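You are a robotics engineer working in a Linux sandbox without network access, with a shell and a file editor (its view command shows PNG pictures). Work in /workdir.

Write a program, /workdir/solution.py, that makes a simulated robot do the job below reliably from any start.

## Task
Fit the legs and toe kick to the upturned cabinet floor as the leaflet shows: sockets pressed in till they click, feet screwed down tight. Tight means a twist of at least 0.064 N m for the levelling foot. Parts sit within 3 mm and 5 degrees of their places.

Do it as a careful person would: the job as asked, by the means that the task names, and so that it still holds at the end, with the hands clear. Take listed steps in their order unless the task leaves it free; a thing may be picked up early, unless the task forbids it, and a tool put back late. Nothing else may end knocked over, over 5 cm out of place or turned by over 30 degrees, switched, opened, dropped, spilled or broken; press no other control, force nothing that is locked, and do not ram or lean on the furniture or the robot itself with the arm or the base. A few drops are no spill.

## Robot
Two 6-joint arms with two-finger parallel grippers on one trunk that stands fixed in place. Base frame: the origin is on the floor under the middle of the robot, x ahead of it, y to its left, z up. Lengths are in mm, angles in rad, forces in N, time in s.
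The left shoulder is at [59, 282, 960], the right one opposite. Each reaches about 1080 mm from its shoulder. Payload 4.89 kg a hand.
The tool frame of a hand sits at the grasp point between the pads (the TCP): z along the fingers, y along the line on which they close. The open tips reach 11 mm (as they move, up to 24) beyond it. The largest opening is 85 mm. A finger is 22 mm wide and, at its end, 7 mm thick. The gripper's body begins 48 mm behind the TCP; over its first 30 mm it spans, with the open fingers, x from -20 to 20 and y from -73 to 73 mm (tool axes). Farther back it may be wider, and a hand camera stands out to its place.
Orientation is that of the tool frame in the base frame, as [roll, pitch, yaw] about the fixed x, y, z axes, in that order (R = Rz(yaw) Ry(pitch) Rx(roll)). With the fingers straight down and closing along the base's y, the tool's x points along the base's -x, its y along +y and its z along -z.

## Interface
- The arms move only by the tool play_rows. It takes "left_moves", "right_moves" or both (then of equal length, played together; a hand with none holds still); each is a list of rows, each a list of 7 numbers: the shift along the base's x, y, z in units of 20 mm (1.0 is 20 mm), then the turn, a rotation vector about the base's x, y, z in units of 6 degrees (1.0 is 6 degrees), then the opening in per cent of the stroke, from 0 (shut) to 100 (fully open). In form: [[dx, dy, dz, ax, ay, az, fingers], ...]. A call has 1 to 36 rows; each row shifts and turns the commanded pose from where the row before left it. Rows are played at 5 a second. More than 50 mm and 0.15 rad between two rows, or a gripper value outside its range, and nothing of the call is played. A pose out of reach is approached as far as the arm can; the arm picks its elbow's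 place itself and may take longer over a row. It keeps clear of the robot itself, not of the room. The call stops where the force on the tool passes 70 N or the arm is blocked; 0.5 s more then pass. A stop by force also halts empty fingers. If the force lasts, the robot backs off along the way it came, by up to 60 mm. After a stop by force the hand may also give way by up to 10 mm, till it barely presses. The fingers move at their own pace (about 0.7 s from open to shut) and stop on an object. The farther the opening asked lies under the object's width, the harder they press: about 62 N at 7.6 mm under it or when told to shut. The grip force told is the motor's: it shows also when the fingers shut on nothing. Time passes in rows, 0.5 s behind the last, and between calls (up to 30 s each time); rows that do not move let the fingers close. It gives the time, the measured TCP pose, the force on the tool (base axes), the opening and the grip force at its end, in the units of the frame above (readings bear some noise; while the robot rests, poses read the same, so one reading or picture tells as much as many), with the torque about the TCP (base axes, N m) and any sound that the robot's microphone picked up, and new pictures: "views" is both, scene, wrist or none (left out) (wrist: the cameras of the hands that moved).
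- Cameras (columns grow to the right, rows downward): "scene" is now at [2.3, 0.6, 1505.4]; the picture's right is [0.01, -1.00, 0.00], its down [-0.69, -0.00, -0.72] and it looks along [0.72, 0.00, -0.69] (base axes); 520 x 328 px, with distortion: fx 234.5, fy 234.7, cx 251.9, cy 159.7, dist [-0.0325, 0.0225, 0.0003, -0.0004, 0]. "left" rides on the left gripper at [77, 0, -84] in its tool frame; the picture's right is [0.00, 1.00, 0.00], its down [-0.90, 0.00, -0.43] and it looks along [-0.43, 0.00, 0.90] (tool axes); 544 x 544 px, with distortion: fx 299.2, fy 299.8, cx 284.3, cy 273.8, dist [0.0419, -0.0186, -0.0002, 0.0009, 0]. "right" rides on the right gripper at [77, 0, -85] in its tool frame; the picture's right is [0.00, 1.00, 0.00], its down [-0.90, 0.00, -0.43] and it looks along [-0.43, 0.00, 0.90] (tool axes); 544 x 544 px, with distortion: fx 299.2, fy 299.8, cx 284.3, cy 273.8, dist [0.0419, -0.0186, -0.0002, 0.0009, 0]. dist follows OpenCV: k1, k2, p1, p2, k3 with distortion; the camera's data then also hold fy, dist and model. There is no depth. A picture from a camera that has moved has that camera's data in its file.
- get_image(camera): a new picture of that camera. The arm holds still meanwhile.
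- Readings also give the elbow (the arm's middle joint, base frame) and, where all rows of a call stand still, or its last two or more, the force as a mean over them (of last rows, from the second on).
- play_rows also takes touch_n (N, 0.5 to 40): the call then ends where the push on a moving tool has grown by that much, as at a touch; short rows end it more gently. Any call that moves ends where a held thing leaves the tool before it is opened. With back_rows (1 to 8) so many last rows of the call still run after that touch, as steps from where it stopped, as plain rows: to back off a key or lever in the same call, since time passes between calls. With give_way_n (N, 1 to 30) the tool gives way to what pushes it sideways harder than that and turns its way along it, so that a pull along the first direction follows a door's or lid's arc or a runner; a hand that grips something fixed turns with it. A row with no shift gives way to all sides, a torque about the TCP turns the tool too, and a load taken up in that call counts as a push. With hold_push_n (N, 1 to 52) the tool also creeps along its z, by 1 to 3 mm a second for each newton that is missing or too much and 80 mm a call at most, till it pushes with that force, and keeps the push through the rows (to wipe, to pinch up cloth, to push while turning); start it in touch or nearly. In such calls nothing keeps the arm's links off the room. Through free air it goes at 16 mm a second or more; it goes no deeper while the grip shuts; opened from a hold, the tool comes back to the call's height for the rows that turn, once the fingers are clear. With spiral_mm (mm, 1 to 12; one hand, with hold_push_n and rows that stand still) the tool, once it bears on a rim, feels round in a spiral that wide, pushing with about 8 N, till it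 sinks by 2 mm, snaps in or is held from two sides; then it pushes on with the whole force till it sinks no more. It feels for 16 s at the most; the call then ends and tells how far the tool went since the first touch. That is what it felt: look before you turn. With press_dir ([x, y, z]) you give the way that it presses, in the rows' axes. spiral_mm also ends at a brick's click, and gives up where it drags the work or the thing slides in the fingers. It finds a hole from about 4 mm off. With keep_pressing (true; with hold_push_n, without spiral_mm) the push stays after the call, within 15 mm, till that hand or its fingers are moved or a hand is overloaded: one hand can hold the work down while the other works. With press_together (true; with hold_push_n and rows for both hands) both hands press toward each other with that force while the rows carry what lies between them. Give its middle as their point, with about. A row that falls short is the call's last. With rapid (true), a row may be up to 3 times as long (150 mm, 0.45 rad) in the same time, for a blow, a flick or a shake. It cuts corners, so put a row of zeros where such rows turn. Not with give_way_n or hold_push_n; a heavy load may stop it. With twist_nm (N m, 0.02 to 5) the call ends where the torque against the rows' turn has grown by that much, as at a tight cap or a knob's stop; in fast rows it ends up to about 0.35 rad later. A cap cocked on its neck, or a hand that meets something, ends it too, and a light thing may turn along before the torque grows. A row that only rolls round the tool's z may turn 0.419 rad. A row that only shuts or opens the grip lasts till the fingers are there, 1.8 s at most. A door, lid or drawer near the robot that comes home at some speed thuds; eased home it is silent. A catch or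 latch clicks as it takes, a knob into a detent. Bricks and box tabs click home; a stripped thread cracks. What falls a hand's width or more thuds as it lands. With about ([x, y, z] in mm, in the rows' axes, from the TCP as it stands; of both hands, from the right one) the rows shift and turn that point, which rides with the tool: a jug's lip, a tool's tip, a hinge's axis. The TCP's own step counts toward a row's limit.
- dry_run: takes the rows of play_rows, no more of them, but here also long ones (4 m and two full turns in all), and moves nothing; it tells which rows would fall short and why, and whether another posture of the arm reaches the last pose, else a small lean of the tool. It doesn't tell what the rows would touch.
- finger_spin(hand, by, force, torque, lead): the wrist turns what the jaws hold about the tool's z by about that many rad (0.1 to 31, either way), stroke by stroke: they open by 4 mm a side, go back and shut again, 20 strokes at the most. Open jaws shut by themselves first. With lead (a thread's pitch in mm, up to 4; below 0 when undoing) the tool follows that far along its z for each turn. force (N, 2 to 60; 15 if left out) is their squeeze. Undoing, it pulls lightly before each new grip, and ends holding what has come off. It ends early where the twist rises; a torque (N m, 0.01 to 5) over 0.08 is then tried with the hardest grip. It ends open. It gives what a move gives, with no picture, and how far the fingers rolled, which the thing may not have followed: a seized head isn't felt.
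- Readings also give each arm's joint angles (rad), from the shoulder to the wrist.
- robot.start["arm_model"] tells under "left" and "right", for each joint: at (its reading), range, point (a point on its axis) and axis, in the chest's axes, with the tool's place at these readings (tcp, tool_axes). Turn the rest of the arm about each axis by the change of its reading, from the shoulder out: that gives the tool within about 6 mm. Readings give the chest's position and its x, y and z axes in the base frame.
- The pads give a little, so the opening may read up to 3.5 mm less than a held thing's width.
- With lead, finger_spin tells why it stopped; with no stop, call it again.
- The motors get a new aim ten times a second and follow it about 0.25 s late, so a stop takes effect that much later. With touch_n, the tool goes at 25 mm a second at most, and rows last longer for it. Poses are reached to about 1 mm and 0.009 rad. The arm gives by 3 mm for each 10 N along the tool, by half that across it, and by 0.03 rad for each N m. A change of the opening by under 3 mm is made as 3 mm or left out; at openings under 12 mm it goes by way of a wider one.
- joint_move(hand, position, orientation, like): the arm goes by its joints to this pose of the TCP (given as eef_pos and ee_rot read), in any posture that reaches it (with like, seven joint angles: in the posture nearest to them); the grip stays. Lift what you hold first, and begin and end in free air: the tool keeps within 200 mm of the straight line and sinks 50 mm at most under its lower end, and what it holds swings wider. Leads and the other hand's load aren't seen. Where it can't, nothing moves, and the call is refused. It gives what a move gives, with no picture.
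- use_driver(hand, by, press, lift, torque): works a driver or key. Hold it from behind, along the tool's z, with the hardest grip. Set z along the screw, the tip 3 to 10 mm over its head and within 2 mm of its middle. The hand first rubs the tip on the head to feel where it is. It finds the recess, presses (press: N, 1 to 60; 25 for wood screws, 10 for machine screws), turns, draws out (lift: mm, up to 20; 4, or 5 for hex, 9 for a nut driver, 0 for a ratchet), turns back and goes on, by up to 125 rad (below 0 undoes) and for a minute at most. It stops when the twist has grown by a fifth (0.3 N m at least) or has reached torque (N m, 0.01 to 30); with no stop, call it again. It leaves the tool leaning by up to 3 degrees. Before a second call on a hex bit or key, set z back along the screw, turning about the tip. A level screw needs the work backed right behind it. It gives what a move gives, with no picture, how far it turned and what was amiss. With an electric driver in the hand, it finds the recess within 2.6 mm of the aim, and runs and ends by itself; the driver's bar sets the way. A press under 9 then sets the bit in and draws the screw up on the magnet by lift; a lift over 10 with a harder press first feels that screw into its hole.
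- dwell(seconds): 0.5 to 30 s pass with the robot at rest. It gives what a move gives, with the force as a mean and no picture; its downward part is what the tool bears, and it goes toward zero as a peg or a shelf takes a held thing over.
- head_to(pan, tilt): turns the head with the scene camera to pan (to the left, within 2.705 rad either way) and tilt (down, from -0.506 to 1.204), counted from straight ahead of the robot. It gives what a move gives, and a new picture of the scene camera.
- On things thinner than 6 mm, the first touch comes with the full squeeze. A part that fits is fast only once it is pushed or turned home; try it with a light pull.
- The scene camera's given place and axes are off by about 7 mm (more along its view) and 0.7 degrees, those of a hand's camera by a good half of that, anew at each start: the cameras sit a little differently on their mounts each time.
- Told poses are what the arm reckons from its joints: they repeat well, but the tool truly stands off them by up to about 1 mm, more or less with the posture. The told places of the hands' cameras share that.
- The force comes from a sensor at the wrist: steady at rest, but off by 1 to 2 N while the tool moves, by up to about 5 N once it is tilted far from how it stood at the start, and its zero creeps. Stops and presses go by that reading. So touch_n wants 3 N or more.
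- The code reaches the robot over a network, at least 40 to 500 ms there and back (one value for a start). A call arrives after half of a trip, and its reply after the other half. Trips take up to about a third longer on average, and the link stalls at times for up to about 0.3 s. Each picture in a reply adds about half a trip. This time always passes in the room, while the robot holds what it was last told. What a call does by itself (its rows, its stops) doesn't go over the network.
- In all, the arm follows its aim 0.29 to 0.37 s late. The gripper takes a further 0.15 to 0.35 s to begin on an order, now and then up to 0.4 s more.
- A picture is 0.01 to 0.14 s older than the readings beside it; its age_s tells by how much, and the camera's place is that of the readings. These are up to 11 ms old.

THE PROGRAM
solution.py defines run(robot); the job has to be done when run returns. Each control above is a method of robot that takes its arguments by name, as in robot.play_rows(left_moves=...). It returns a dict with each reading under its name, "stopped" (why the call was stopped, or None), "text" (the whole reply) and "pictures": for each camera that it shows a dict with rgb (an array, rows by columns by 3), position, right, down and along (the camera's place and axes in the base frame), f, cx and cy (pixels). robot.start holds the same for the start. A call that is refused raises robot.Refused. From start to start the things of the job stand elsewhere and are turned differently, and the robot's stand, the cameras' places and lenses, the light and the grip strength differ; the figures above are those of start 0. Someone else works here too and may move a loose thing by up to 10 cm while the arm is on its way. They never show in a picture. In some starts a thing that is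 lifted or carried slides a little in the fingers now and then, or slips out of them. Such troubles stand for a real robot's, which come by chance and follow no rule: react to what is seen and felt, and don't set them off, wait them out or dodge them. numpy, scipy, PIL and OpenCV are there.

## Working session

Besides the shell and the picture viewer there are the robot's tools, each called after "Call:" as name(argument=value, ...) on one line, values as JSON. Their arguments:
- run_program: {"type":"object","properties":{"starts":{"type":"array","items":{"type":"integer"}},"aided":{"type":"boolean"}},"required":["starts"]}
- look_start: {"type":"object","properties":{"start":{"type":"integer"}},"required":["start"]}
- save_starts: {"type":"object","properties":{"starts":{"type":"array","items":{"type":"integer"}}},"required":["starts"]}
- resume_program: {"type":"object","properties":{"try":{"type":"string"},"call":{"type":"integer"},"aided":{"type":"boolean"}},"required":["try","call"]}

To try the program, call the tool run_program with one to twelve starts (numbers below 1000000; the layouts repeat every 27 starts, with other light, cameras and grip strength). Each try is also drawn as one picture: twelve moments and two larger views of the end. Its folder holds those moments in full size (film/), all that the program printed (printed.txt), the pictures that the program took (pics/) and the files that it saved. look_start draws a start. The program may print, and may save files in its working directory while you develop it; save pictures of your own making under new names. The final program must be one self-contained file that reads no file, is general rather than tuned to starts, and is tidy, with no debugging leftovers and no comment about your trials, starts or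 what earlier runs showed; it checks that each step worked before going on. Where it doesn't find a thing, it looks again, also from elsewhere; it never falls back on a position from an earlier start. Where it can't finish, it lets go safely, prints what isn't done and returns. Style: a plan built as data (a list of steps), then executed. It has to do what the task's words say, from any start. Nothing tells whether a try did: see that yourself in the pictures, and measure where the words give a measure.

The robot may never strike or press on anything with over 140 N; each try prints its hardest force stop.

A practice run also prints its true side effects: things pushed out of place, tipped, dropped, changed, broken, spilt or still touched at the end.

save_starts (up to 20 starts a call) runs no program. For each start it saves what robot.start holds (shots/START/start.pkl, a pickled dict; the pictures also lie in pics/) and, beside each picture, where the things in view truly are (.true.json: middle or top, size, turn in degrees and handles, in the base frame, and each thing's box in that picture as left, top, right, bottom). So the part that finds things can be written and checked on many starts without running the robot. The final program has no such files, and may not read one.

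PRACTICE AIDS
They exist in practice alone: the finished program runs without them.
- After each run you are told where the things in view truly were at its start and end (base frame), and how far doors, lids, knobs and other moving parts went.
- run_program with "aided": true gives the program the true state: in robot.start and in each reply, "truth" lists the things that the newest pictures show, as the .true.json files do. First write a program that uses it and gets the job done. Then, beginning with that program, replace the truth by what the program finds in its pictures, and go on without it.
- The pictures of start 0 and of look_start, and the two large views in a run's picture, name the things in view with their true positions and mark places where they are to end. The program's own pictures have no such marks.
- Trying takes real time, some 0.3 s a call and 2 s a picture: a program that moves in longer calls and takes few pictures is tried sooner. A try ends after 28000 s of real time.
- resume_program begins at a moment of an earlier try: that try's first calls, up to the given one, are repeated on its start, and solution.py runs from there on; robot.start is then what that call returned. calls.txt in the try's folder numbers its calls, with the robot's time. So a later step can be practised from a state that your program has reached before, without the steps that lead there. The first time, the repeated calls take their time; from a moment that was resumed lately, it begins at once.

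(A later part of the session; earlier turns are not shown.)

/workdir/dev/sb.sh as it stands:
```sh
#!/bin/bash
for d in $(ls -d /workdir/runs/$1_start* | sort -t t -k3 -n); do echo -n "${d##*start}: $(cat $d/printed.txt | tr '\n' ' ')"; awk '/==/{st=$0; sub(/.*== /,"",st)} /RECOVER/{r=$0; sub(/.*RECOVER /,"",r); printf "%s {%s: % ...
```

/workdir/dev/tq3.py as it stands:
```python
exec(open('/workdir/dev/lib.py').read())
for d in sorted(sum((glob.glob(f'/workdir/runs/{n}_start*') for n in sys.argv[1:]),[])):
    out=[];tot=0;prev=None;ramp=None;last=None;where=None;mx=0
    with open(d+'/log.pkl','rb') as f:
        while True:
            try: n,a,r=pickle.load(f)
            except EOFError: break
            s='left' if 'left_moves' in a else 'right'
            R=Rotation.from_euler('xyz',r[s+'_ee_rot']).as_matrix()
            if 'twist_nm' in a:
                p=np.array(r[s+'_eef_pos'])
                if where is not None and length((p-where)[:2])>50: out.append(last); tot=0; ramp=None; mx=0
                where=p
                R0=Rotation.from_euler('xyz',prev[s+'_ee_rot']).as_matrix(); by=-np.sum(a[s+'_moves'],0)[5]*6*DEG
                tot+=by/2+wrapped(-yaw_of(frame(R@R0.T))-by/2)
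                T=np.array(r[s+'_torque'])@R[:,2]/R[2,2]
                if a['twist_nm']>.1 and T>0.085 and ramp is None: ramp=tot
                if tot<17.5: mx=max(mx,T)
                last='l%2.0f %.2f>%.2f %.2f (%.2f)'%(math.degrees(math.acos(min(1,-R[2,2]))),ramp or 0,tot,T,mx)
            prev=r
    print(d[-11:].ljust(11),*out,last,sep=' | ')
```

Call:
run_program(starts=[83,84,88,89,90,91,92,95,98,104,105,107], aided=false)

```text
start 83: the program ran to its end; ended at 1047 s after 344 calls; force stops 0; side effects: none; picture: runs/017_start83/film.png
truly, at the start (base frame, mm): toe kick board middle [775.0, 381.0, 801.0], turned 180.0 degrees; cabinet leg middle [845.0, -207.0, 792.0], turned 5.0 degrees; cabinet leg middle [830.0, -340.0, 793.0], turned -90.0 degrees; cabinet leg middle [997.0, -297.0, 756.0], turned -100.0 degrees; cabinet leg middle [905.0, -381.0, 793.0], turned 52.0 degrees; toe kick clip middle [846.0, 215.0, 766.0], turned -111.0 degrees; toe kick clip middle [877.0, 282.0, 766.0], turned 80.0 degrees; leg socket middle [660.0, 205.0, 770.0], turned -90.0 degrees; levelling foot middle [640.0, -214.0, 768.0], turned -166.0 degrees; leg socket middle [616.0, 296.0, 770.0], turned 3.0 degrees; levelling foot middle [605.0, -385.0, 768.0], turned 111.0 degrees; leg socket middle [974.0, 292.0, 760.0], turned 120.0 degrees; levelling foot middle [777.0, -221.0, 768.0], turned -59.0 degrees; leg socket middle [728.0, 316.0, 770.0], turned -4.0 degrees; levelling foot middle [766.0, -369.0, 768.0], turned 5.0 degrees; cabinet floor panel middle [775.0, -20.0, 759.0], turned -90.0 degrees
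truly, at the end (base frame, mm): toe kick board middle [713.0, -20.0, 820.0], turned -90.0 degrees; cabinet leg middle [869.0, -124.0, 821.0], turned 28.0 degrees; cabinet leg middle [868.0, 86.0, 821.0], turned -33.0 degrees; cabinet leg middle [754.0, -125.0, 822.0], turned -153.0 degrees; cabinet leg middle [753.0, 85.0, 821.0], turned 88.0 degrees; toe kick clip middle [747.0, -125.0, 815.0], turned -90.0 degrees; toe kick clip middle [746.0, 86.0, 815.0], turned -90.0 degrees; leg socket middle [869.0, -124.0, 778.0], turned -90.0 degrees; levelling foot middle [868.0, 86.0, 866.0], turned -171.0 degrees; leg socket middle [868.0, 86.0, 778.0], turned -90.0 degrees; levelling foot middle [753.0, 85.0, 866.0], turned 119.0 degrees; levelling foot middle [754.0, -125.0, 867.0], turned -59.0 degrees; levelling foot middle [869.0, -124.0, 866.0], turned 5.0 degrees; cabinet face frame middle [382.0, 892.0, 834.0], turned -177.0 degrees; cabinet hinge middle [682.0, 792.0, 835.0], turned 179.0 degrees; cabinet hinge carton middle [720.0, 830.0, 832.0], turned 180.0 degrees

start 84: the program ran to its end; ended at 1067 s after 354 calls; force stops 0; side effects: none; picture: runs/017_start84/film.png
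truly, at the start (base frame, mm): toe kick board middle [825.0, 381.0, 801.0], turned -180.0 degrees; cabinet leg middle [908.0, -433.0, 793.0], turned -62.0 degrees; cabinet leg middle [915.0, -377.0, 793.0], turned 59.0 degrees; cabinet leg middle [921.0, -213.0, 792.0], turned 42.0 degrees; cabinet leg middle [782.0, -399.0, 793.0], turned 31.0 degrees; toe kick clip middle [890.0, 199.0, 766.0], turned 32.0 degrees; toe kick clip middle [1005.0, 229.0, 765.0], turned 100.0 degrees; leg socket middle [674.0, 189.0, 770.0], turned -127.0 degrees; levelling foot middle [659.0, -240.0, 768.0], turned -172.0 degrees; leg socket middle [710.0, 300.0, 770.0], turned -90.0 degrees; levelling foot middle [730.0, -315.0, 768.0], turned 88.0 degrees; leg socket middle [800.0, 205.0, 770.0], turned -90.0 degrees; levelling foot middle [790.0, -250.0, 768.0], turned -90.0 degrees; leg socket middle [800.0, 300.0, 770.0], turned -90.0 degrees; levelling foot middle [708.0, -411.0, 768.0], turned -14.0 degrees
truly, at the end (base frame, mm): toe kick board middle [765.0, -21.0, 820.0], turned -90.0 degrees; cabinet leg middle [805.0, 84.0, 821.0], turned -93.0 degrees; cabinet leg middle [805.0, -125.0, 822.0], turned 87.0 degrees; cabinet leg middle [921.0, -125.0, 821.0], turned 27.0 degrees; cabinet leg middle [920.0, 85.0, 821.0], turned 87.0 degrees; toe kick clip middle [798.0, -125.0, 815.0], turned -88.0 degrees; toe kick clip middle [798.0, 84.0, 815.0], turned -89.0 degrees; leg socket middle [921.0, -125.0, 778.0], turned -90.0 degrees; levelling foot middle [920.0, 85.0, 866.0], turned -168.0 degrees; levelling foot middle [805.0, 85.0, 866.0], turned 83.0 degrees; leg socket middle [920.0, 85.0, 778.0], turned -90.0 degrees; levelling foot middle [805.0, -124.0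, 866.0], turned -96.0 degrees; levelling foot middle [921.0, -125.0, 866.0], turned -17.0 degrees; cabinet face frame middle [432.0, 893.0, 834.0], turned -177.0 degrees; cabinet hinge middle [732.0, 792.0, 835.0], turned 179.0 degrees; cabinet hinge carton middle [770.0, 830.0, 832.0], turned -180.0 degrees

start 88: the program ran to its end; ended at 1057 s after 329 calls; force stops 0; side effects: none; picture: runs/017_start88/film.png
truly, at the start (base frame, mm): toe kick board middle [775.0, 331.0, 801.0], turned 180.0 degrees; cabinet leg middle [641.0, -318.0, 793.0], turned -177.0 degrees; cabinet leg middle [792.0, -361.0, 793.0], turned -15.0 degrees; cabinet leg middle [942.0, -325.0, 793.0], turned 111.0 degrees; cabinet leg middle [900.0, -454.0, 793.0], turned -23.0 degrees; toe kick clip middle [876.0, 137.0, 766.0], turned 101.0 degrees; toe kick clip middle [946.0, 265.0, 766.0], turned -46.0 degrees; leg socket middle [675.0, 168.0, 770.0], turned 33.0 degrees; levelling foot middle [819.0, -449.0, 768.0], turned -176.0 degrees; leg socket middle [660.0, 250.0, 770.0], turned -90.0 degrees; levelling foot middle [716.0, -402.0, 768.0], turned 64.0 degrees; leg socket middle [770.0, 162.0, 770.0], turned -135.0 degrees; levelling foot middle [756.0, -268.0, 768.0], turned 32.0 degrees; leg socket middle [750.0, 250.0, 770.0], turned -90.0 degrees; levelling foot middle [728.0, -485.0, 768.0], turned 27.0 degrees; cabinet floor panel middle [775.0, -70.0, 759.0], turned -90.0 degrees
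truly, at the end (base frame, mm): toe kick board middle [718.0, -71.0, 820.0], turned -90.0 degrees; cabinet leg middle [872.0, 35.0, 821.0], turned -153.0 degrees; cabinet leg middle [872.0, -175.0, 821.0], turned -33.0 degrees; cabinet leg middle [757.0, -175.0, 821.0], turned 147.0 degrees; cabinet leg middle [757.0, 35.0, 821.0], turned -33.0 degrees; toe kick clip middle [750.0, 35.0, 815.0], turned -90.0 degrees; toe kick clip middle [750.0, -175.0, 815.0], turned -90.0 degrees; leg socket middle [872.0, -175.0, 778.0], turned 90.0 degrees; levelling foot middle [757.0, -174.0, 866.0], turned -169.0 degrees; leg socket middle [757.0, -175.0, 778.0], turned -90.0 degrees; levelling foot middle [872.0, 35.0, 866.0], turned 124.0 degrees; leg socket middle [872.0, 35.0, 778.0], turned -90.0 degrees; levelling foot middle [757.0, 35.0, 866.0], turned 30.0 degrees; levelling foot middle [872.0, -174.0, 866.0], turned 26.0 degrees; cabinet face frame middle [382.0, 842.0, 834.0], turned -177.0 degrees; cabinet hinge middle [682.0, 742.0, 835.0], turned 179.0 degrees

start 89: the program ran to its end; ended at 1046 s after 327 calls; force stops 0; side effects: none; picture: runs/017_start89/film.png
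truly, at the start (base frame, mm): toe kick board middle [775.0, 331.0, 801.0], turned 180.0 degrees; cabinet leg middle [834.0, -264.0, 792.0], turned 159.0 degrees; cabinet leg middle [830.0, -390.0, 793.0], turned -90.0 degrees; cabinet leg middle [921.0, -465.0, 793.0], turned 124.0 degrees; cabinet leg middle [818.0, -483.0, 793.0], turned 71.0 degrees; toe kick clip middle [859.0, 144.0, 766.0], turned -60.0 degrees; toe kick clip middle [957.0, 227.0, 765.0], turned 43.0 degrees; leg socket middle [660.0, 155.0, 770.0], turned -90.0 degrees; levelling foot middle [644.0, -375.0, 768.0], turned -117.0 degrees; leg socket middle [660.0, 250.0, 770.0], turned -90.0 degrees; levelling foot middle [631.0, -475.0, 768.0], turned 59.0 degrees; leg socket middle [750.0, 155.0, 770.0], turned -90.0 degrees; levelling foot middle [968.0, -349.0, 763.0], turned -139.0 degrees; leg socket middle [750.0, 250.0, 770.0], turned -90.0 degrees; levelling foot middle [727.0, -434.0, 768.0], turned 153.0 degrees; cabinet floor panel middle [775.0, -70.0, 759.0], turned -90.0 degrees
truly, at the end (base frame, mm): toe kick board middle [715.0, -71.0, 820.0], turned -90.0 degrees; cabinet leg middle [756.0, 34.0, 821.0], turned 146.0 degrees; cabinet leg middle [870.0, -176.0, 821.0], turned -94.0 degrees; cabinet leg middle [755.0, -176.0, 821.0], turned 146.0 degrees; cabinet leg middle [871.0, 34.0, 821.0], turned 87.0 degrees; toe kick clip middle [748.0, -175.0, 815.0], turned -90.0 degrees; toe kick clip middle [749.0, 34.0, 815.0], turned -91.0 degrees; leg socket middle [870.0, -176.0, 778.0], turned -90.0 degrees; levelling foot middle [870.0, -176.0, 866.0], turned -123.0 degrees; leg socket middle [755.0, -176.0, 778.0], turned -90.0 degrees; levelling foot middle [871.0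, 34.0, 866.0], turned 94.0 degrees; leg socket middle [871.0, 33.0, 778.0], turned -90.0 degrees; levelling foot middle [755.0, -176.0, 866.0], turned -139.0 degrees; levelling foot middle [756.0, 34.0, 866.0], turned 148.0 degrees; cabinet face frame middle [382.0, 842.0, 834.0], turned -177.0 degrees; cabinet hinge middle [682.0, 742.0, 835.0], turned 179.0 degrees

start 90: the program ran to its end; ended at 1754 s after 583 calls; force stops 0; side effects: none; picture: runs/017_start90/film.png
truly, at the start (base frame, mm): toe kick board middle [775.0, 331.0, 801.0], turned 180.0 degrees; cabinet leg middle [759.0, -453.0, 793.0], turned -167.0 degrees; cabinet leg middle [830.0, -390.0, 793.0], turned -90.0 degrees; cabinet leg middle [692.0, -480.0, 793.0], turned 38.0 degrees; cabinet leg middle [659.0, -394.0, 793.0], turned 41.0 degrees; toe kick clip middle [850.0, 163.0, 766.0], turned -93.0 degrees; toe kick clip middle [927.0, 270.0, 766.0], turned -176.0 degrees; leg socket middle [648.0, 169.0, 770.0], turned 178.0 degrees; levelling foot middle [864.0, -467.0, 768.0], turned 95.0 degrees; leg socket middle [660.0, 250.0, 770.0], turned -90.0 degrees; levelling foot middle [686.0, -269.0, 768.0], turned 116.0 degrees; leg socket middle [729.0, 138.0, 770.0], turned -10.0 degrees; levelling foot middle [966.0, -464.0, 764.0], turned 169.0 degrees; leg socket middle [775.0, 252.0, 770.0], turned -1.0 degrees; levelling foot middle [724.0, -370.0, 768.0], turned 10.0 degrees; cabinet floor panel middle [775.0, -70.0, 759.0], turned -90.0 degrees
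truly, at the end (base frame, mm): toe kick board middle [605.0, 349.0, 752.0], turned -175.0 degrees; cabinet leg middle [862.0, -20.0, 821.0], turned -146.0 degrees; cabinet leg middle [774.0, -242.0, 822.0], turned -86.0 degrees; cabinet leg middle [888.0, -228.0, 821.0], turned 34.0 degrees; cabinet leg middle [748.0, -34.0, 821.0], turned 34.0 degrees; toe kick clip middle [767.0, -243.0, 815.0], turned -83.0 degrees; toe kick clip middle [741.0, -35.0, 815.0], turned -82.0 degrees; leg socket middle [888.0, -228.0, 778.0], turned 97.0 degrees; levelling foot middle [888.0, -228.0, 866.0], turned 97.0 degrees; leg socket middle [748.0, -34.0, 778.0], turned -83.0 degrees; levelling foot middle [748.0, -34.0, 866.0], turned 120.0 degrees; leg socket middle [774.0, -242.0, 778.0], turned -83.0 degrees; levelling foot middle [774.0, -243.0, 866.0], turned 170.0 degrees; leg socket middle [862.0, -20.0, 778.0], turned -83.0 degrees; levelling foot middle [862.0, -20.0, 866.0], turned 43.0 degrees; cabinet face frame middle [382.0, 842.0, 834.0], turned -177.0 degrees
Gave up: no toe kick is in sight.
Not done: slide the toe kick down on the tongues.

start 91: the program ran to its end; ended at 1084 s after 362 calls; force stops 0; side effects: none; picture: runs/017_start91/film.png
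truly, at the start (base frame, mm): toe kick board middle [775.0, 431.0, 801.0], turned 180.0 degrees; cabinet leg middle [770.0, -308.0, 793.0], turned -99.0 degrees; cabinet leg middle [830.0, -290.0, 793.0], turned -90.0 degrees; cabinet leg middle [1019.0, -263.0, 756.0], turned 87.0 degrees; cabinet leg middle [804.0, -378.0, 793.0], turned 25.0 degrees; toe kick clip middle [839.0, 246.0, 766.0], turned -88.0 degrees; toe kick clip middle [872.0, 332.0, 766.0], turned -33.0 degrees; leg socket middle [660.0, 255.0, 770.0], turned -90.0 degrees; levelling foot middle [696.0, -223.0, 768.0], turned -1.0 degrees; leg socket middle [660.0, 350.0, 770.0], turned -90.0 degrees; levelling foot middle [613.0, -227.0, 768.0], turned -22.0 degrees; leg socket middle [750.0, 255.0, 770.0], turned -90.0 degrees; levelling foot middle [709.0, -382.0, 768.0], turned -71.0 degrees; leg socket middle [750.0, 350.0, 770.0], turned -90.0 degrees; levelling foot middle [884.0, -381.0, 768.0], turned -147.0 degrees; cabinet floor panel middle [775.0, 30.0, 759.0], turned -90.0 degrees
truly, at the end (base frame, mm): toe kick board middle [715.0, 30.0, 820.0], turned -90.0 degrees; cabinet leg middle [869.0, 134.0, 821.0], turned -33.0 degrees; cabinet leg middle [755.0, 135.0, 821.0], turned -93.0 degrees; cabinet leg middle [753.0, -75.0, 821.0], turned -150.0 degrees; cabinet leg middle [868.0, -75.0, 821.0], turned 27.0 degrees; toe kick clip middle [748.0, 135.0, 815.0], turned -91.0 degrees; toe kick clip middle [747.0, -74.0, 815.0], turned -90.0 degrees; leg socket middle [868.0, -76.0, 778.0], turned -90.0 degrees; levelling foot middle [755.0, 135.0, 866.0], turned -1.0 degrees; levelling foot middle [869.0, 134.0, 866.0], turned -16.0 degrees; leg socket middle [869.0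, 134.0, 778.0], turned -90.0 degrees; levelling foot middle [868.0, -75.0, 866.0], turned -74.0 degrees; levelling foot middle [753.0, -75.0, 866.0], turned -146.0 degrees; cabinet face frame middle [383.0, 942.0, 834.0], turned -177.0 degrees; cabinet hinge carton middle [720.0, 880.0, 832.0], turned 180.0 degrees; cabinet hinge middle [760.0, 843.0, 835.0], turned -176.0 degrees

start 92: the program ran to its end; ended at 954 s after 314 calls; force stops 0; side effects: none; picture: runs/017_start92/film.png
truly, at the start (base frame, mm): toe kick board middle [775.0, 331.0, 801.0], turned 180.0 degrees; cabinet leg middle [912.0, -263.0, 792.0], turned -60.0 degrees; cabinet leg middle [793.0, -392.0, 793.0], turned -44.0 degrees; cabinet leg middle [939.0, -321.0, 793.0], turned -41.0 degrees; cabinet leg middle [607.0, -302.0, 793.0], turned 177.0 degrees; toe kick clip middle [901.0, 133.0, 766.0], turned 137.0 degrees; toe kick clip middle [873.0, 250.0, 766.0], turned -90.0 degrees; leg socket middle [697.0, 125.0, 769.0], turned 66.0 degrees; levelling foot middle [714.0, -369.0, 768.0], turned 87.0 degrees; leg socket middle [617.0, 222.0, 769.0], turned 81.0 degrees; levelling foot middle [637.0, -441.0, 768.0], turned -91.0 degrees; leg socket middle [792.0, 136.0, 770.0], turned 162.0 degrees; levelling foot middle [885.0, -483.0, 768.0], turned -56.0 degrees; leg socket middle [750.0, 250.0, 770.0], turned -90.0 degrees; levelling foot middle [742.0, -265.0, 768.0], turned -158.0 degrees; cabinet floor panel middle [775.0, -70.0, 759.0], turned -90.0 degrees
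truly, at the end (base frame, mm): toe kick board middle [716.0, -71.0, 820.0], turned -90.0 degrees; cabinet leg middle [755.0, 34.0, 821.0], turned -30.0 degrees; cabinet leg middle [870.0, -175.0, 821.0], turned -33.0 degrees; cabinet leg middle [755.0, -175.0, 821.0], turned -31.0 degrees; cabinet leg middle [870.0, 34.0, 821.0], turned -153.0 degrees; toe kick clip middle [749.0, 35.0, 815.0], turned -90.0 degrees; toe kick clip middle [749.0, -175.0, 815.0], turned -90.0 degrees; leg socket middle [870.0, -175.0, 778.0], turned 90.0 degrees; levelling foot middle [870.0, -175.0, 866.0], turned 77.0 degrees; leg socket middle [755.0, -175.0, 778.0], turned 90.0 degrees; levelling foot middle [870.0, 35.0, 866.0], turned -61.0 degrees; leg socket middle [870.0, 34.0, 778.0], turned 90.0 degrees; levelling foot middle [755.0, 34.0, 866.0], turned -61.0 degrees; levelling foot middle [755.0, -175.0, 866.0], turned -159.0 degrees; cabinet face frame middle [382.0, 842.0, 834.0], turned -177.0 degrees; cabinet hinge middle [682.0, 742.0, 835.0], turned 179.0 degrees

start 95: the program ran to its end; ended at 1020 s after 320 calls; force stops 0; side effects: none; picture: runs/017_start95/film.png
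truly, at the start (base frame, mm): toe kick board middle [775.0, 431.0, 801.0], turned 180.0 degrees; cabinet leg middle [836.0, -380.0, 793.0], turned 55.0 degrees; cabinet leg middle [830.0, -290.0, 793.0], turned -90.0 degrees; cabinet leg middle [841.0, -164.0, 792.0], turned 27.0 degrees; cabinet leg middle [779.0, -232.0, 793.0], turned 21.0 degrees; toe kick clip middle [917.0, 225.0, 766.0], turned 57.0 degrees; toe kick clip middle [912.0, 329.0, 766.0], turned -21.0 degrees; leg socket middle [660.0, 255.0, 770.0], turned -90.0 degrees; levelling foot middle [631.0, -202.0, 768.0], turned 1.0 degrees; leg socket middle [660.0, 350.0, 770.0], turned -90.0 degrees; levelling foot middle [711.0, -250.0, 768.0], turned 149.0 degrees; leg socket middle [587.0, 184.0, 760.0], turned 90.0 degrees; levelling foot middle [686.0, -362.0, 768.0], turned -160.0 degrees; leg socket middle [759.0, 367.0, 770.0], turned -87.0 degrees; levelling foot middle [965.0, -338.0, 764.0], turned 171.0 degrees; cabinet floor panel middle [775.0, 30.0, 759.0], turned -90.0 degrees
truly, at the end (base frame, mm): toe kick board middle [715.0, 29.0, 820.0], turned -90.0 degrees; cabinet leg middle [756.0, -76.0, 821.0], turned 87.0 degrees; cabinet leg middle [755.0, 134.0, 821.0], turned -92.0 degrees; cabinet leg middle [871.0, -75.0, 821.0], turned 27.0 degrees; cabinet leg middle [870.0, 134.0, 821.0], turned 27.0 degrees; toe kick clip middle [748.0, 134.0, 815.0], turned -90.0 degrees; toe kick clip middle [749.0, -75.0, 815.0], turned -90.0 degrees; leg socket middle [871.0, -75.0, 778.0], turned -90.0 degrees; levelling foot middle [870.0, 134.0, 866.0], turned 0.0 degrees; levelling foot middle [755.0, 134.0, 866.0], turned 138.0 degrees; levelling foot middle [871.0, -75.0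, 866.0], turned -156.0 degrees; leg socket middle [870.0, 134.0, 778.0], turned -90.0 degrees; levelling foot middle [756.0, -76.0, 866.0], turned 167.0 degrees; cabinet face frame middle [383.0, 942.0, 834.0], turned -177.0 degrees; cabinet hinge carton middle [720.0, 880.0, 832.0], turned 180.0 degrees; cabinet hinge middle [760.0, 843.0, 835.0], turned -176.0 degrees

start 98: the program ran to its end; ended at 1014 s after 325 calls; force stops 0; side effects: none; picture: runs/017_start98/film.png
truly, at the start (base frame, mm): toe kick board middle [775.0, 431.0, 801.0], turned 180.0 degrees; cabinet leg middle [943.0, -351.0, 793.0], turned 68.0 degrees; cabinet leg middle [830.0, -290.0, 793.0], turned -90.0 degrees; cabinet leg middle [900.0, -200.0, 793.0], turned -90.0 degrees; cabinet leg middle [1020.0, -246.0, 756.0], turned 97.0 degrees; toe kick clip middle [873.0, 255.0, 766.0], turned -90.0 degrees; toe kick clip middle [862.0, 336.0, 766.0], turned 56.0 degrees; leg socket middle [660.0, 255.0, 770.0], turned -90.0 degrees; levelling foot middle [860.0, -375.0, 768.0], turned -74.0 degrees; leg socket middle [588.0, 343.0, 765.0], turned 111.0 degrees; levelling foot middle [653.0, -243.0, 768.0], turned -158.0 degrees; leg socket middle [772.0, 289.0, 770.0], turned 38.0 degrees; levelling foot middle [631.0, -344.0, 768.0], turned 131.0 degrees; leg socket middle [959.0, 359.0, 764.0], turned 62.0 degrees; levelling foot middle [741.0, -235.0, 768.0], turned -171.0 degrees; cabinet floor panel middle [775.0, 30.0, 759.0], turned -90.0 degrees
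truly, at the end (base frame, mm): toe kick board middle [717.0, 30.0, 820.0], turned -90.0 degrees; cabinet leg middle [756.0, 135.0, 821.0], turned 89.0 degrees; cabinet leg middle [871.0, 135.0, 821.0], turned -33.0 degrees; cabinet leg middle [871.0, -75.0, 821.0], turned -93.0 degrees; cabinet leg middle [756.0, -75.0, 821.0], turned 30.0 degrees; toe kick clip middle [750.0, -75.0, 815.0], turned -90.0 degrees; toe kick clip middle [749.0, 135.0, 815.0], turned -90.0 degrees; leg socket middle [871.0, -75.0, 778.0], turned -90.0 degrees; levelling foot middle [756.0, 135.0, 866.0], turned -43.0 degrees; levelling foot middle [871.0, 135.0, 866.0], turned -164.0 degrees; leg socket middle [871.0, 135.0, 778.0], turned 90.0 degrees; levelling foot middle [871.0, -74.0, 866.0], turned 130.0 degrees; levelling foot middle [756.0, -75.0, 866.0], turned -170.0 degrees; cabinet face frame middle [383.0, 942.0, 834.0], turned -177.0 degrees; cabinet hinge carton middle [720.0, 880.0, 832.0], turned 180.0 degrees; cabinet hinge middle [760.0, 843.0, 835.0], turned -176.0 degrees

start 104: the program ran to its end; ended at 1094 s after 314 calls; force stops 0; side effects: none; picture: runs/017_start104/film.png
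truly, at the start (base frame, mm): toe kick board middle [775.0, 381.0, 801.0], turned 180.0 degrees; cabinet leg middle [1010.0, -417.0, 756.0], turned -93.0 degrees; cabinet leg middle [793.0, -290.0, 793.0], turned 173.0 degrees; cabinet leg middle [793.0, -392.0, 793.0], turned -37.0 degrees; cabinet leg middle [627.0, -404.0, 793.0], turned 45.0 degrees; toe kick clip middle [962.0, 296.0, 763.0], turned -158.0 degrees; toe kick clip middle [865.0, 314.0, 766.0], turned 18.0 degrees; leg socket middle [638.0, 187.0, 770.0], turned -33.0 degrees; levelling foot middle [655.0, -250.0, 768.0], turned -90.0 degrees; leg socket middle [672.0, 294.0, 770.0], turned -21.0 degrees; levelling foot middle [655.0, -340.0, 768.0], turned -90.0 degrees; leg socket middle [750.0, 205.0, 770.0], turned -90.0 degrees; levelling foot middle [711.0, -413.0, 768.0], turned 50.0 degrees; leg socket middle [768.0, 327.0, 770.0], turned -2.0 degrees; levelling foot middle [893.0, -421.0, 768.0], turned 92.0 degrees; cabinet floor panel middle [775.0, -20.0, 759.0], turned -90.0 degrees
truly, at the end (base frame, mm): toe kick board middle [716.0, -20.0, 820.0], turned -91.0 degrees; cabinet leg middle [754.0, -125.0, 821.0], turned -94.0 degrees; cabinet leg middle [870.0, 84.0, 821.0], turned -153.0 degrees; cabinet leg middle [869.0, -125.0, 821.0], turned -34.0 degrees; cabinet leg middle [755.0, 85.0, 821.0], turned 28.0 degrees; toe kick clip middle [749.0, 85.0, 815.0], turned -91.0 degrees; toe kick clip middle [747.0, -126.0, 815.0], turned -90.0 degrees; leg socket middle [869.0, -125.0, 778.0], turned -90.0 degrees; levelling foot middle [870.0, 84.0, 866.0], turned -89.0 degrees; levelling foot middle [755.0, 85.0, 866.0], turned -96.0 degrees; leg socket middle [870.0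, 84.0, 778.0], turned -90.0 degrees; levelling foot middle [869.0, -125.0, 866.0], turned 51.0 degrees; levelling foot middle [754.0, -125.0, 866.0], turned 91.0 degrees; cabinet face frame middle [382.0, 892.0, 834.0], turned -177.0 degrees; cabinet hinge middle [682.0, 792.0, 835.0], turned 179.0 degrees; cabinet hinge carton middle [720.0, 830.0, 832.0], turned 180.0 degrees

start 105: the program ran to its end; ended at 1081 s after 331 calls; force stops 0; side effects: none; picture: runs/017_start105/film.png
truly, at the start (base frame, mm): toe kick board middle [775.0, 381.0, 801.0], turned 180.0 degrees; cabinet leg middle [740.0, -351.0, 793.0], turned 48.0 degrees; cabinet leg middle [830.0, -340.0, 793.0], turned -90.0 degrees; cabinet leg middle [776.0, -414.0, 793.0], turned -37.0 degrees; cabinet leg middle [993.0, -295.0, 756.0], turned 101.0 degrees; toe kick clip middle [880.0, 218.0, 766.0], turned 61.0 degrees; toe kick clip middle [973.0, 312.0, 762.0], turned -118.0 degrees; leg socket middle [660.0, 205.0, 770.0], turned -90.0 degrees; levelling foot middle [610.0, -240.0, 768.0], turned 91.0 degrees; leg socket middle [641.0, 283.0, 770.0], turned -29.0 degrees; levelling foot middle [602.0, -352.0, 768.0], turned 39.0 degrees; leg socket middle [750.0, 205.0, 770.0], turned -90.0 degrees; levelling foot middle [648.0, -430.0, 768.0], turned -78.0 degrees; leg socket middle [750.0, 300.0, 770.0], turned -90.0 degrees; levelling foot middle [850.0, -418.0, 768.0], turned -170.0 degrees; cabinet floor panel middle [775.0, -20.0, 759.0], turned -90.0 degrees
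truly, at the end (base frame, mm): toe kick board middle [715.0, -20.0, 820.0], turned -89.0 degrees; cabinet leg middle [869.0, 85.0, 821.0], turned 87.0 degrees; cabinet leg middle [754.0, 85.0, 821.0], turned -92.0 degrees; cabinet leg middle [869.0, -124.0, 821.0], turned -33.0 degrees; cabinet leg middle [755.0, -125.0, 821.0], turned 29.0 degrees; toe kick clip middle [747.0, 85.0, 815.0], turned -91.0 degrees; toe kick clip middle [748.0, -125.0, 815.0], turned -90.0 degrees; leg socket middle [869.0, -124.0, 778.0], turned -90.0 degrees; levelling foot middle [868.0, 85.0, 866.0], turned 90.0 degrees; leg socket middle [754.0, -126.0, 778.0], turned -90.0 degrees; levelling foot middle [754.0, 85.0, 866.0], turned 33.0 degrees; leg socket middle [869.0, 85.0, 778.0], turned -90.0 degrees; levelling foot middle [869.0, -124.0, 866.0], turned -78.0 degrees; levelling foot middle [755.0, -125.0, 866.0], turned -167.0 degrees; cabinet face frame middle [382.0, 892.0, 834.0], turned -177.0 degrees; cabinet hinge middle [682.0, 792.0, 835.0], turned 179.0 degrees

start 107: the program ran to its end; ended at 999 s after 329 calls; force stops 0; side effects: none; picture: runs/017_start107/film.png
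truly, at the start (base frame, mm): toe kick board middle [775.0, 431.0, 801.0], turned 180.0 degrees; cabinet leg middle [635.0, -218.0, 793.0], turned 1.0 degrees; cabinet leg middle [830.0, -290.0, 793.0], turned -90.0 degrees; cabinet leg middle [771.0, -324.0, 793.0], turned -27.0 degrees; cabinet leg middle [1017.0, -229.0, 756.0], turned 103.0 degrees; toe kick clip middle [843.0, 257.0, 766.0], turned 107.0 degrees; toe kick clip middle [912.0, 366.0, 766.0], turned -12.0 degrees; leg socket middle [660.0, 255.0, 770.0], turned -90.0 degrees; levelling foot middle [771.0, -183.0, 768.0], turned 85.0 degrees; leg socket middle [660.0, 350.0, 770.0], turned -90.0 degrees; levelling foot middle [661.0, -332.0, 768.0], turned -177.0 degrees; leg socket middle [750.0, 255.0, 770.0], turned -90.0 degrees; levelling foot middle [901.0, -373.0, 768.0], turned 69.0 degrees; leg socket middle [750.0, 350.0, 770.0], turned -90.0 degrees; levelling foot middle [750.0, -259.0, 768.0], turned 92.0 degrees; cabinet floor panel middle [775.0, 30.0, 759.0], turned -90.0 degrees
truly, at the end (base frame, mm): toe kick board middle [718.0, 30.0, 820.0], turned -90.0 degrees; cabinet leg middle [756.0, -75.0, 821.0], turned 30.0 degrees; cabinet leg middle [871.0, -75.0, 821.0], turned -93.0 degrees; cabinet leg middle [871.0, 134.0, 821.0], turned 27.0 degrees; cabinet leg middle [757.0, 135.0, 821.0], turned 150.0 degrees; toe kick clip middle [750.0, 134.0, 815.0], turned -90.0 degrees; toe kick clip middle [750.0, -75.0, 815.0], turned -90.0 degrees; leg socket middle [871.0, -75.0, 778.0], turned -90.0 degrees; levelling foot middle [871.0, 134.0, 866.0], turned 81.0 degrees; levelling foot middle [871.0, -75.0, 866.0], turned -178.0 degrees; leg socket middle [871.0, 134.0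, 778.0], turned -90.0 degrees; levelling foot middle [756.0, -75.0, 866.0], turned 68.0 degrees; levelling foot middle [757.0, 135.0, 866.0], turned 91.0 degrees; cabinet face frame middle [383.0, 942.0, 834.0], turned -177.0 degrees; cabinet hinge carton middle [720.0, 880.0, 832.0], turned 180.0 degrees; cabinet hinge middle [760.0, 843.0, 835.0], turned -176.0 degrees
```

```bash
cd /workdir; cp -r src src_v4; dev/sb.sh 017 | cut -c1-700; python dev/tq3.py 017
```

```text
83: [31 {press in the rear right socket: a socket slipped out of the fingers}  R [304 {screw down the rear left foot: row 2 steps farther than a row can; nothing moved}  [332 N(centre) 
84: R [163 {slide on the front left clip: a clip slipped out of the fingers}  [344 N(centre) 
88: [74 {press in the front left socket: the fingers met something on their way to a socket}  [171 {set on the rear left foot: the foot cannot be set down as it is held}  
89: [78 {press in the front left socket: a socket slipped out of the fingers}  [317 N(centre) 
90: Gave up: no toe kick is in sight. Not done: slide the toe kick down on the tongues. [300 {slide the toe kick down on the tongues: a toe kick slipped out of the fingers}  [306 {slide the toe kick down on the tongues: the panel has moved}  [333 {slide the toe kick down on the tongues: a toe kick slipped out of the fingers}  [382 {slide the toe kick down on the tongues: no toe kick is in sight}  [432 {slide the toe kick down on the tongues: no toe kick is in sight}  [482 {slide the toe kick down on the tongues: no toe kick is in sight}  [532 {slide the toe kick down on the tongues: no toe kick is in sight}  
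91: R [131 {put in the front right leg: a leg slipped out of the fingers}  R [143 {put in the front right leg: a leg slipped out of the fingers}  R [169 insF(put in the front right leg) [351 N(centre) 
92: [304 N(centre) 
95: [138 {slide on the front right clip: a clip is not where it was}  [310 N(centre) 
98: [27 {press in the rear right socket: the fingers met something on their way to a socket}  R 
104: R 
105: [27 {press in the rear right socket: the fingers met something on their way to a socket}  R [321 N(centre) 
107: [75 {press in the front left socket: a socket slipped out of the fingers}  R 
17_start104 | l 0 18.79>18.98 0.24 (0.01) | l 0 18.70>18.92 0.16 (0.03) | l 0 18.69>19.02 0.26 (0.03) | l 5 18.70>18.92 0.12 (0.03)
17_start105 | l 0 18.85>18.99 0.21 (0.00) | l 0 18.85>19.00 0.17 (0.00) | l 1 18.85>18.99 0.23 (0.00) | l 4 18.70>18.89 0.10 (0.00)
17_start107 | l 1 18.79>18.99 0.19 (0.02) | l 5 18.70>18.99 0.19 (0.03) | l 0 18.70>18.95 0.19 (0.01) | l 0 18.70>18.99 0.18 (0.01)
017_start83 | l 0 18.70>19.00 0.28 (0.01) | l 0 18.70>18.97 0.16 (0.04) | l 1 18.70>18.99 0.27 (0.03) | l 0 18.75>18.97 0.15 (0.02)
017_start84 | l 0 18.85>18.99 0.26 (0.02) | l10 18.80>19.04 0.32 (0.06) | l 0 18.85>18.99 0.22 (0.02) | l15 3.75>18.89 0.20 (0.12)
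017_start88 | l 0 18.80>18.99 0.19 (0.03) | l 0 18.76>18.90 0.17 (0.02) | l 0 18.74>18.99 0.34 (0.03) | l 5 18.70>18.92 0.12 (0.07)
017_start89 | l 1 18.70>19.00 0.17 (0.03) | l 0 18.70>18.92 0.18 (0.02) | l 0 18.70>18.99 0.29 (0.04) | l 5 18.79>18.99 0.17 (0.02)
017_start90 | l 0 18.85>19.00 0.26 (0.00) | l 1 18.80>18.91 0.28 (0.01) | l 0 18.70>18.99 0.21 (0.03) | l 5 18.70>18.92 0.19 (0.00)
017_start91 | l 0 18.90>19.00 0.15 (0.02) | l 5 18.70>18.99 0.21 (0.01) | l 0 18.69>18.97 0.23 (0.02) | l 0 18.70>19.00 0.21 (0.03)
017_start92 | l 0 18.80>19.04 0.27 (0.03) | l 0 18.70>18.99 0.19 (0.02) | l 0 18.80>19.00 0.27 (0.03) | l 5 18.75>18.92 0.30 (0.01)
017_start95 | l 0 18.84>18.99 0.19 (0.02) | l 5 18.81>19.00 0.20 (0.05) | l 0 18.83>18.98 0.21 (0.02) | l 0 18.71>18.90 0.14 (0.02)
017_start98 | l 0 18.75>18.99 0.24 (0.04) | l 5 18.70>18.92 0.26 (0.00) | l 1 18.90>18.99 0.29 (0.00) | l 0 18.89>18.93 0.11 (0.00)
```

```bash
cd /workdir; ls; wc -l src/*
```

```text
dev
dump.py
m_scene.png
mk.sh
pics
runs
shots
solution.py
src
src_v1
src_v2
src_v3
src_v4
start0
v.png
v1.png
v2.png
   31 src/00_head.py
  150 src/10_geometry.py
  131 src/15_parts.py
  224 src/20_vision.py
  176 src/25_search.py
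  125 src/30_arm.py
  332 src/40_plan.py
  470 src/50_job.py
 1639 total
```

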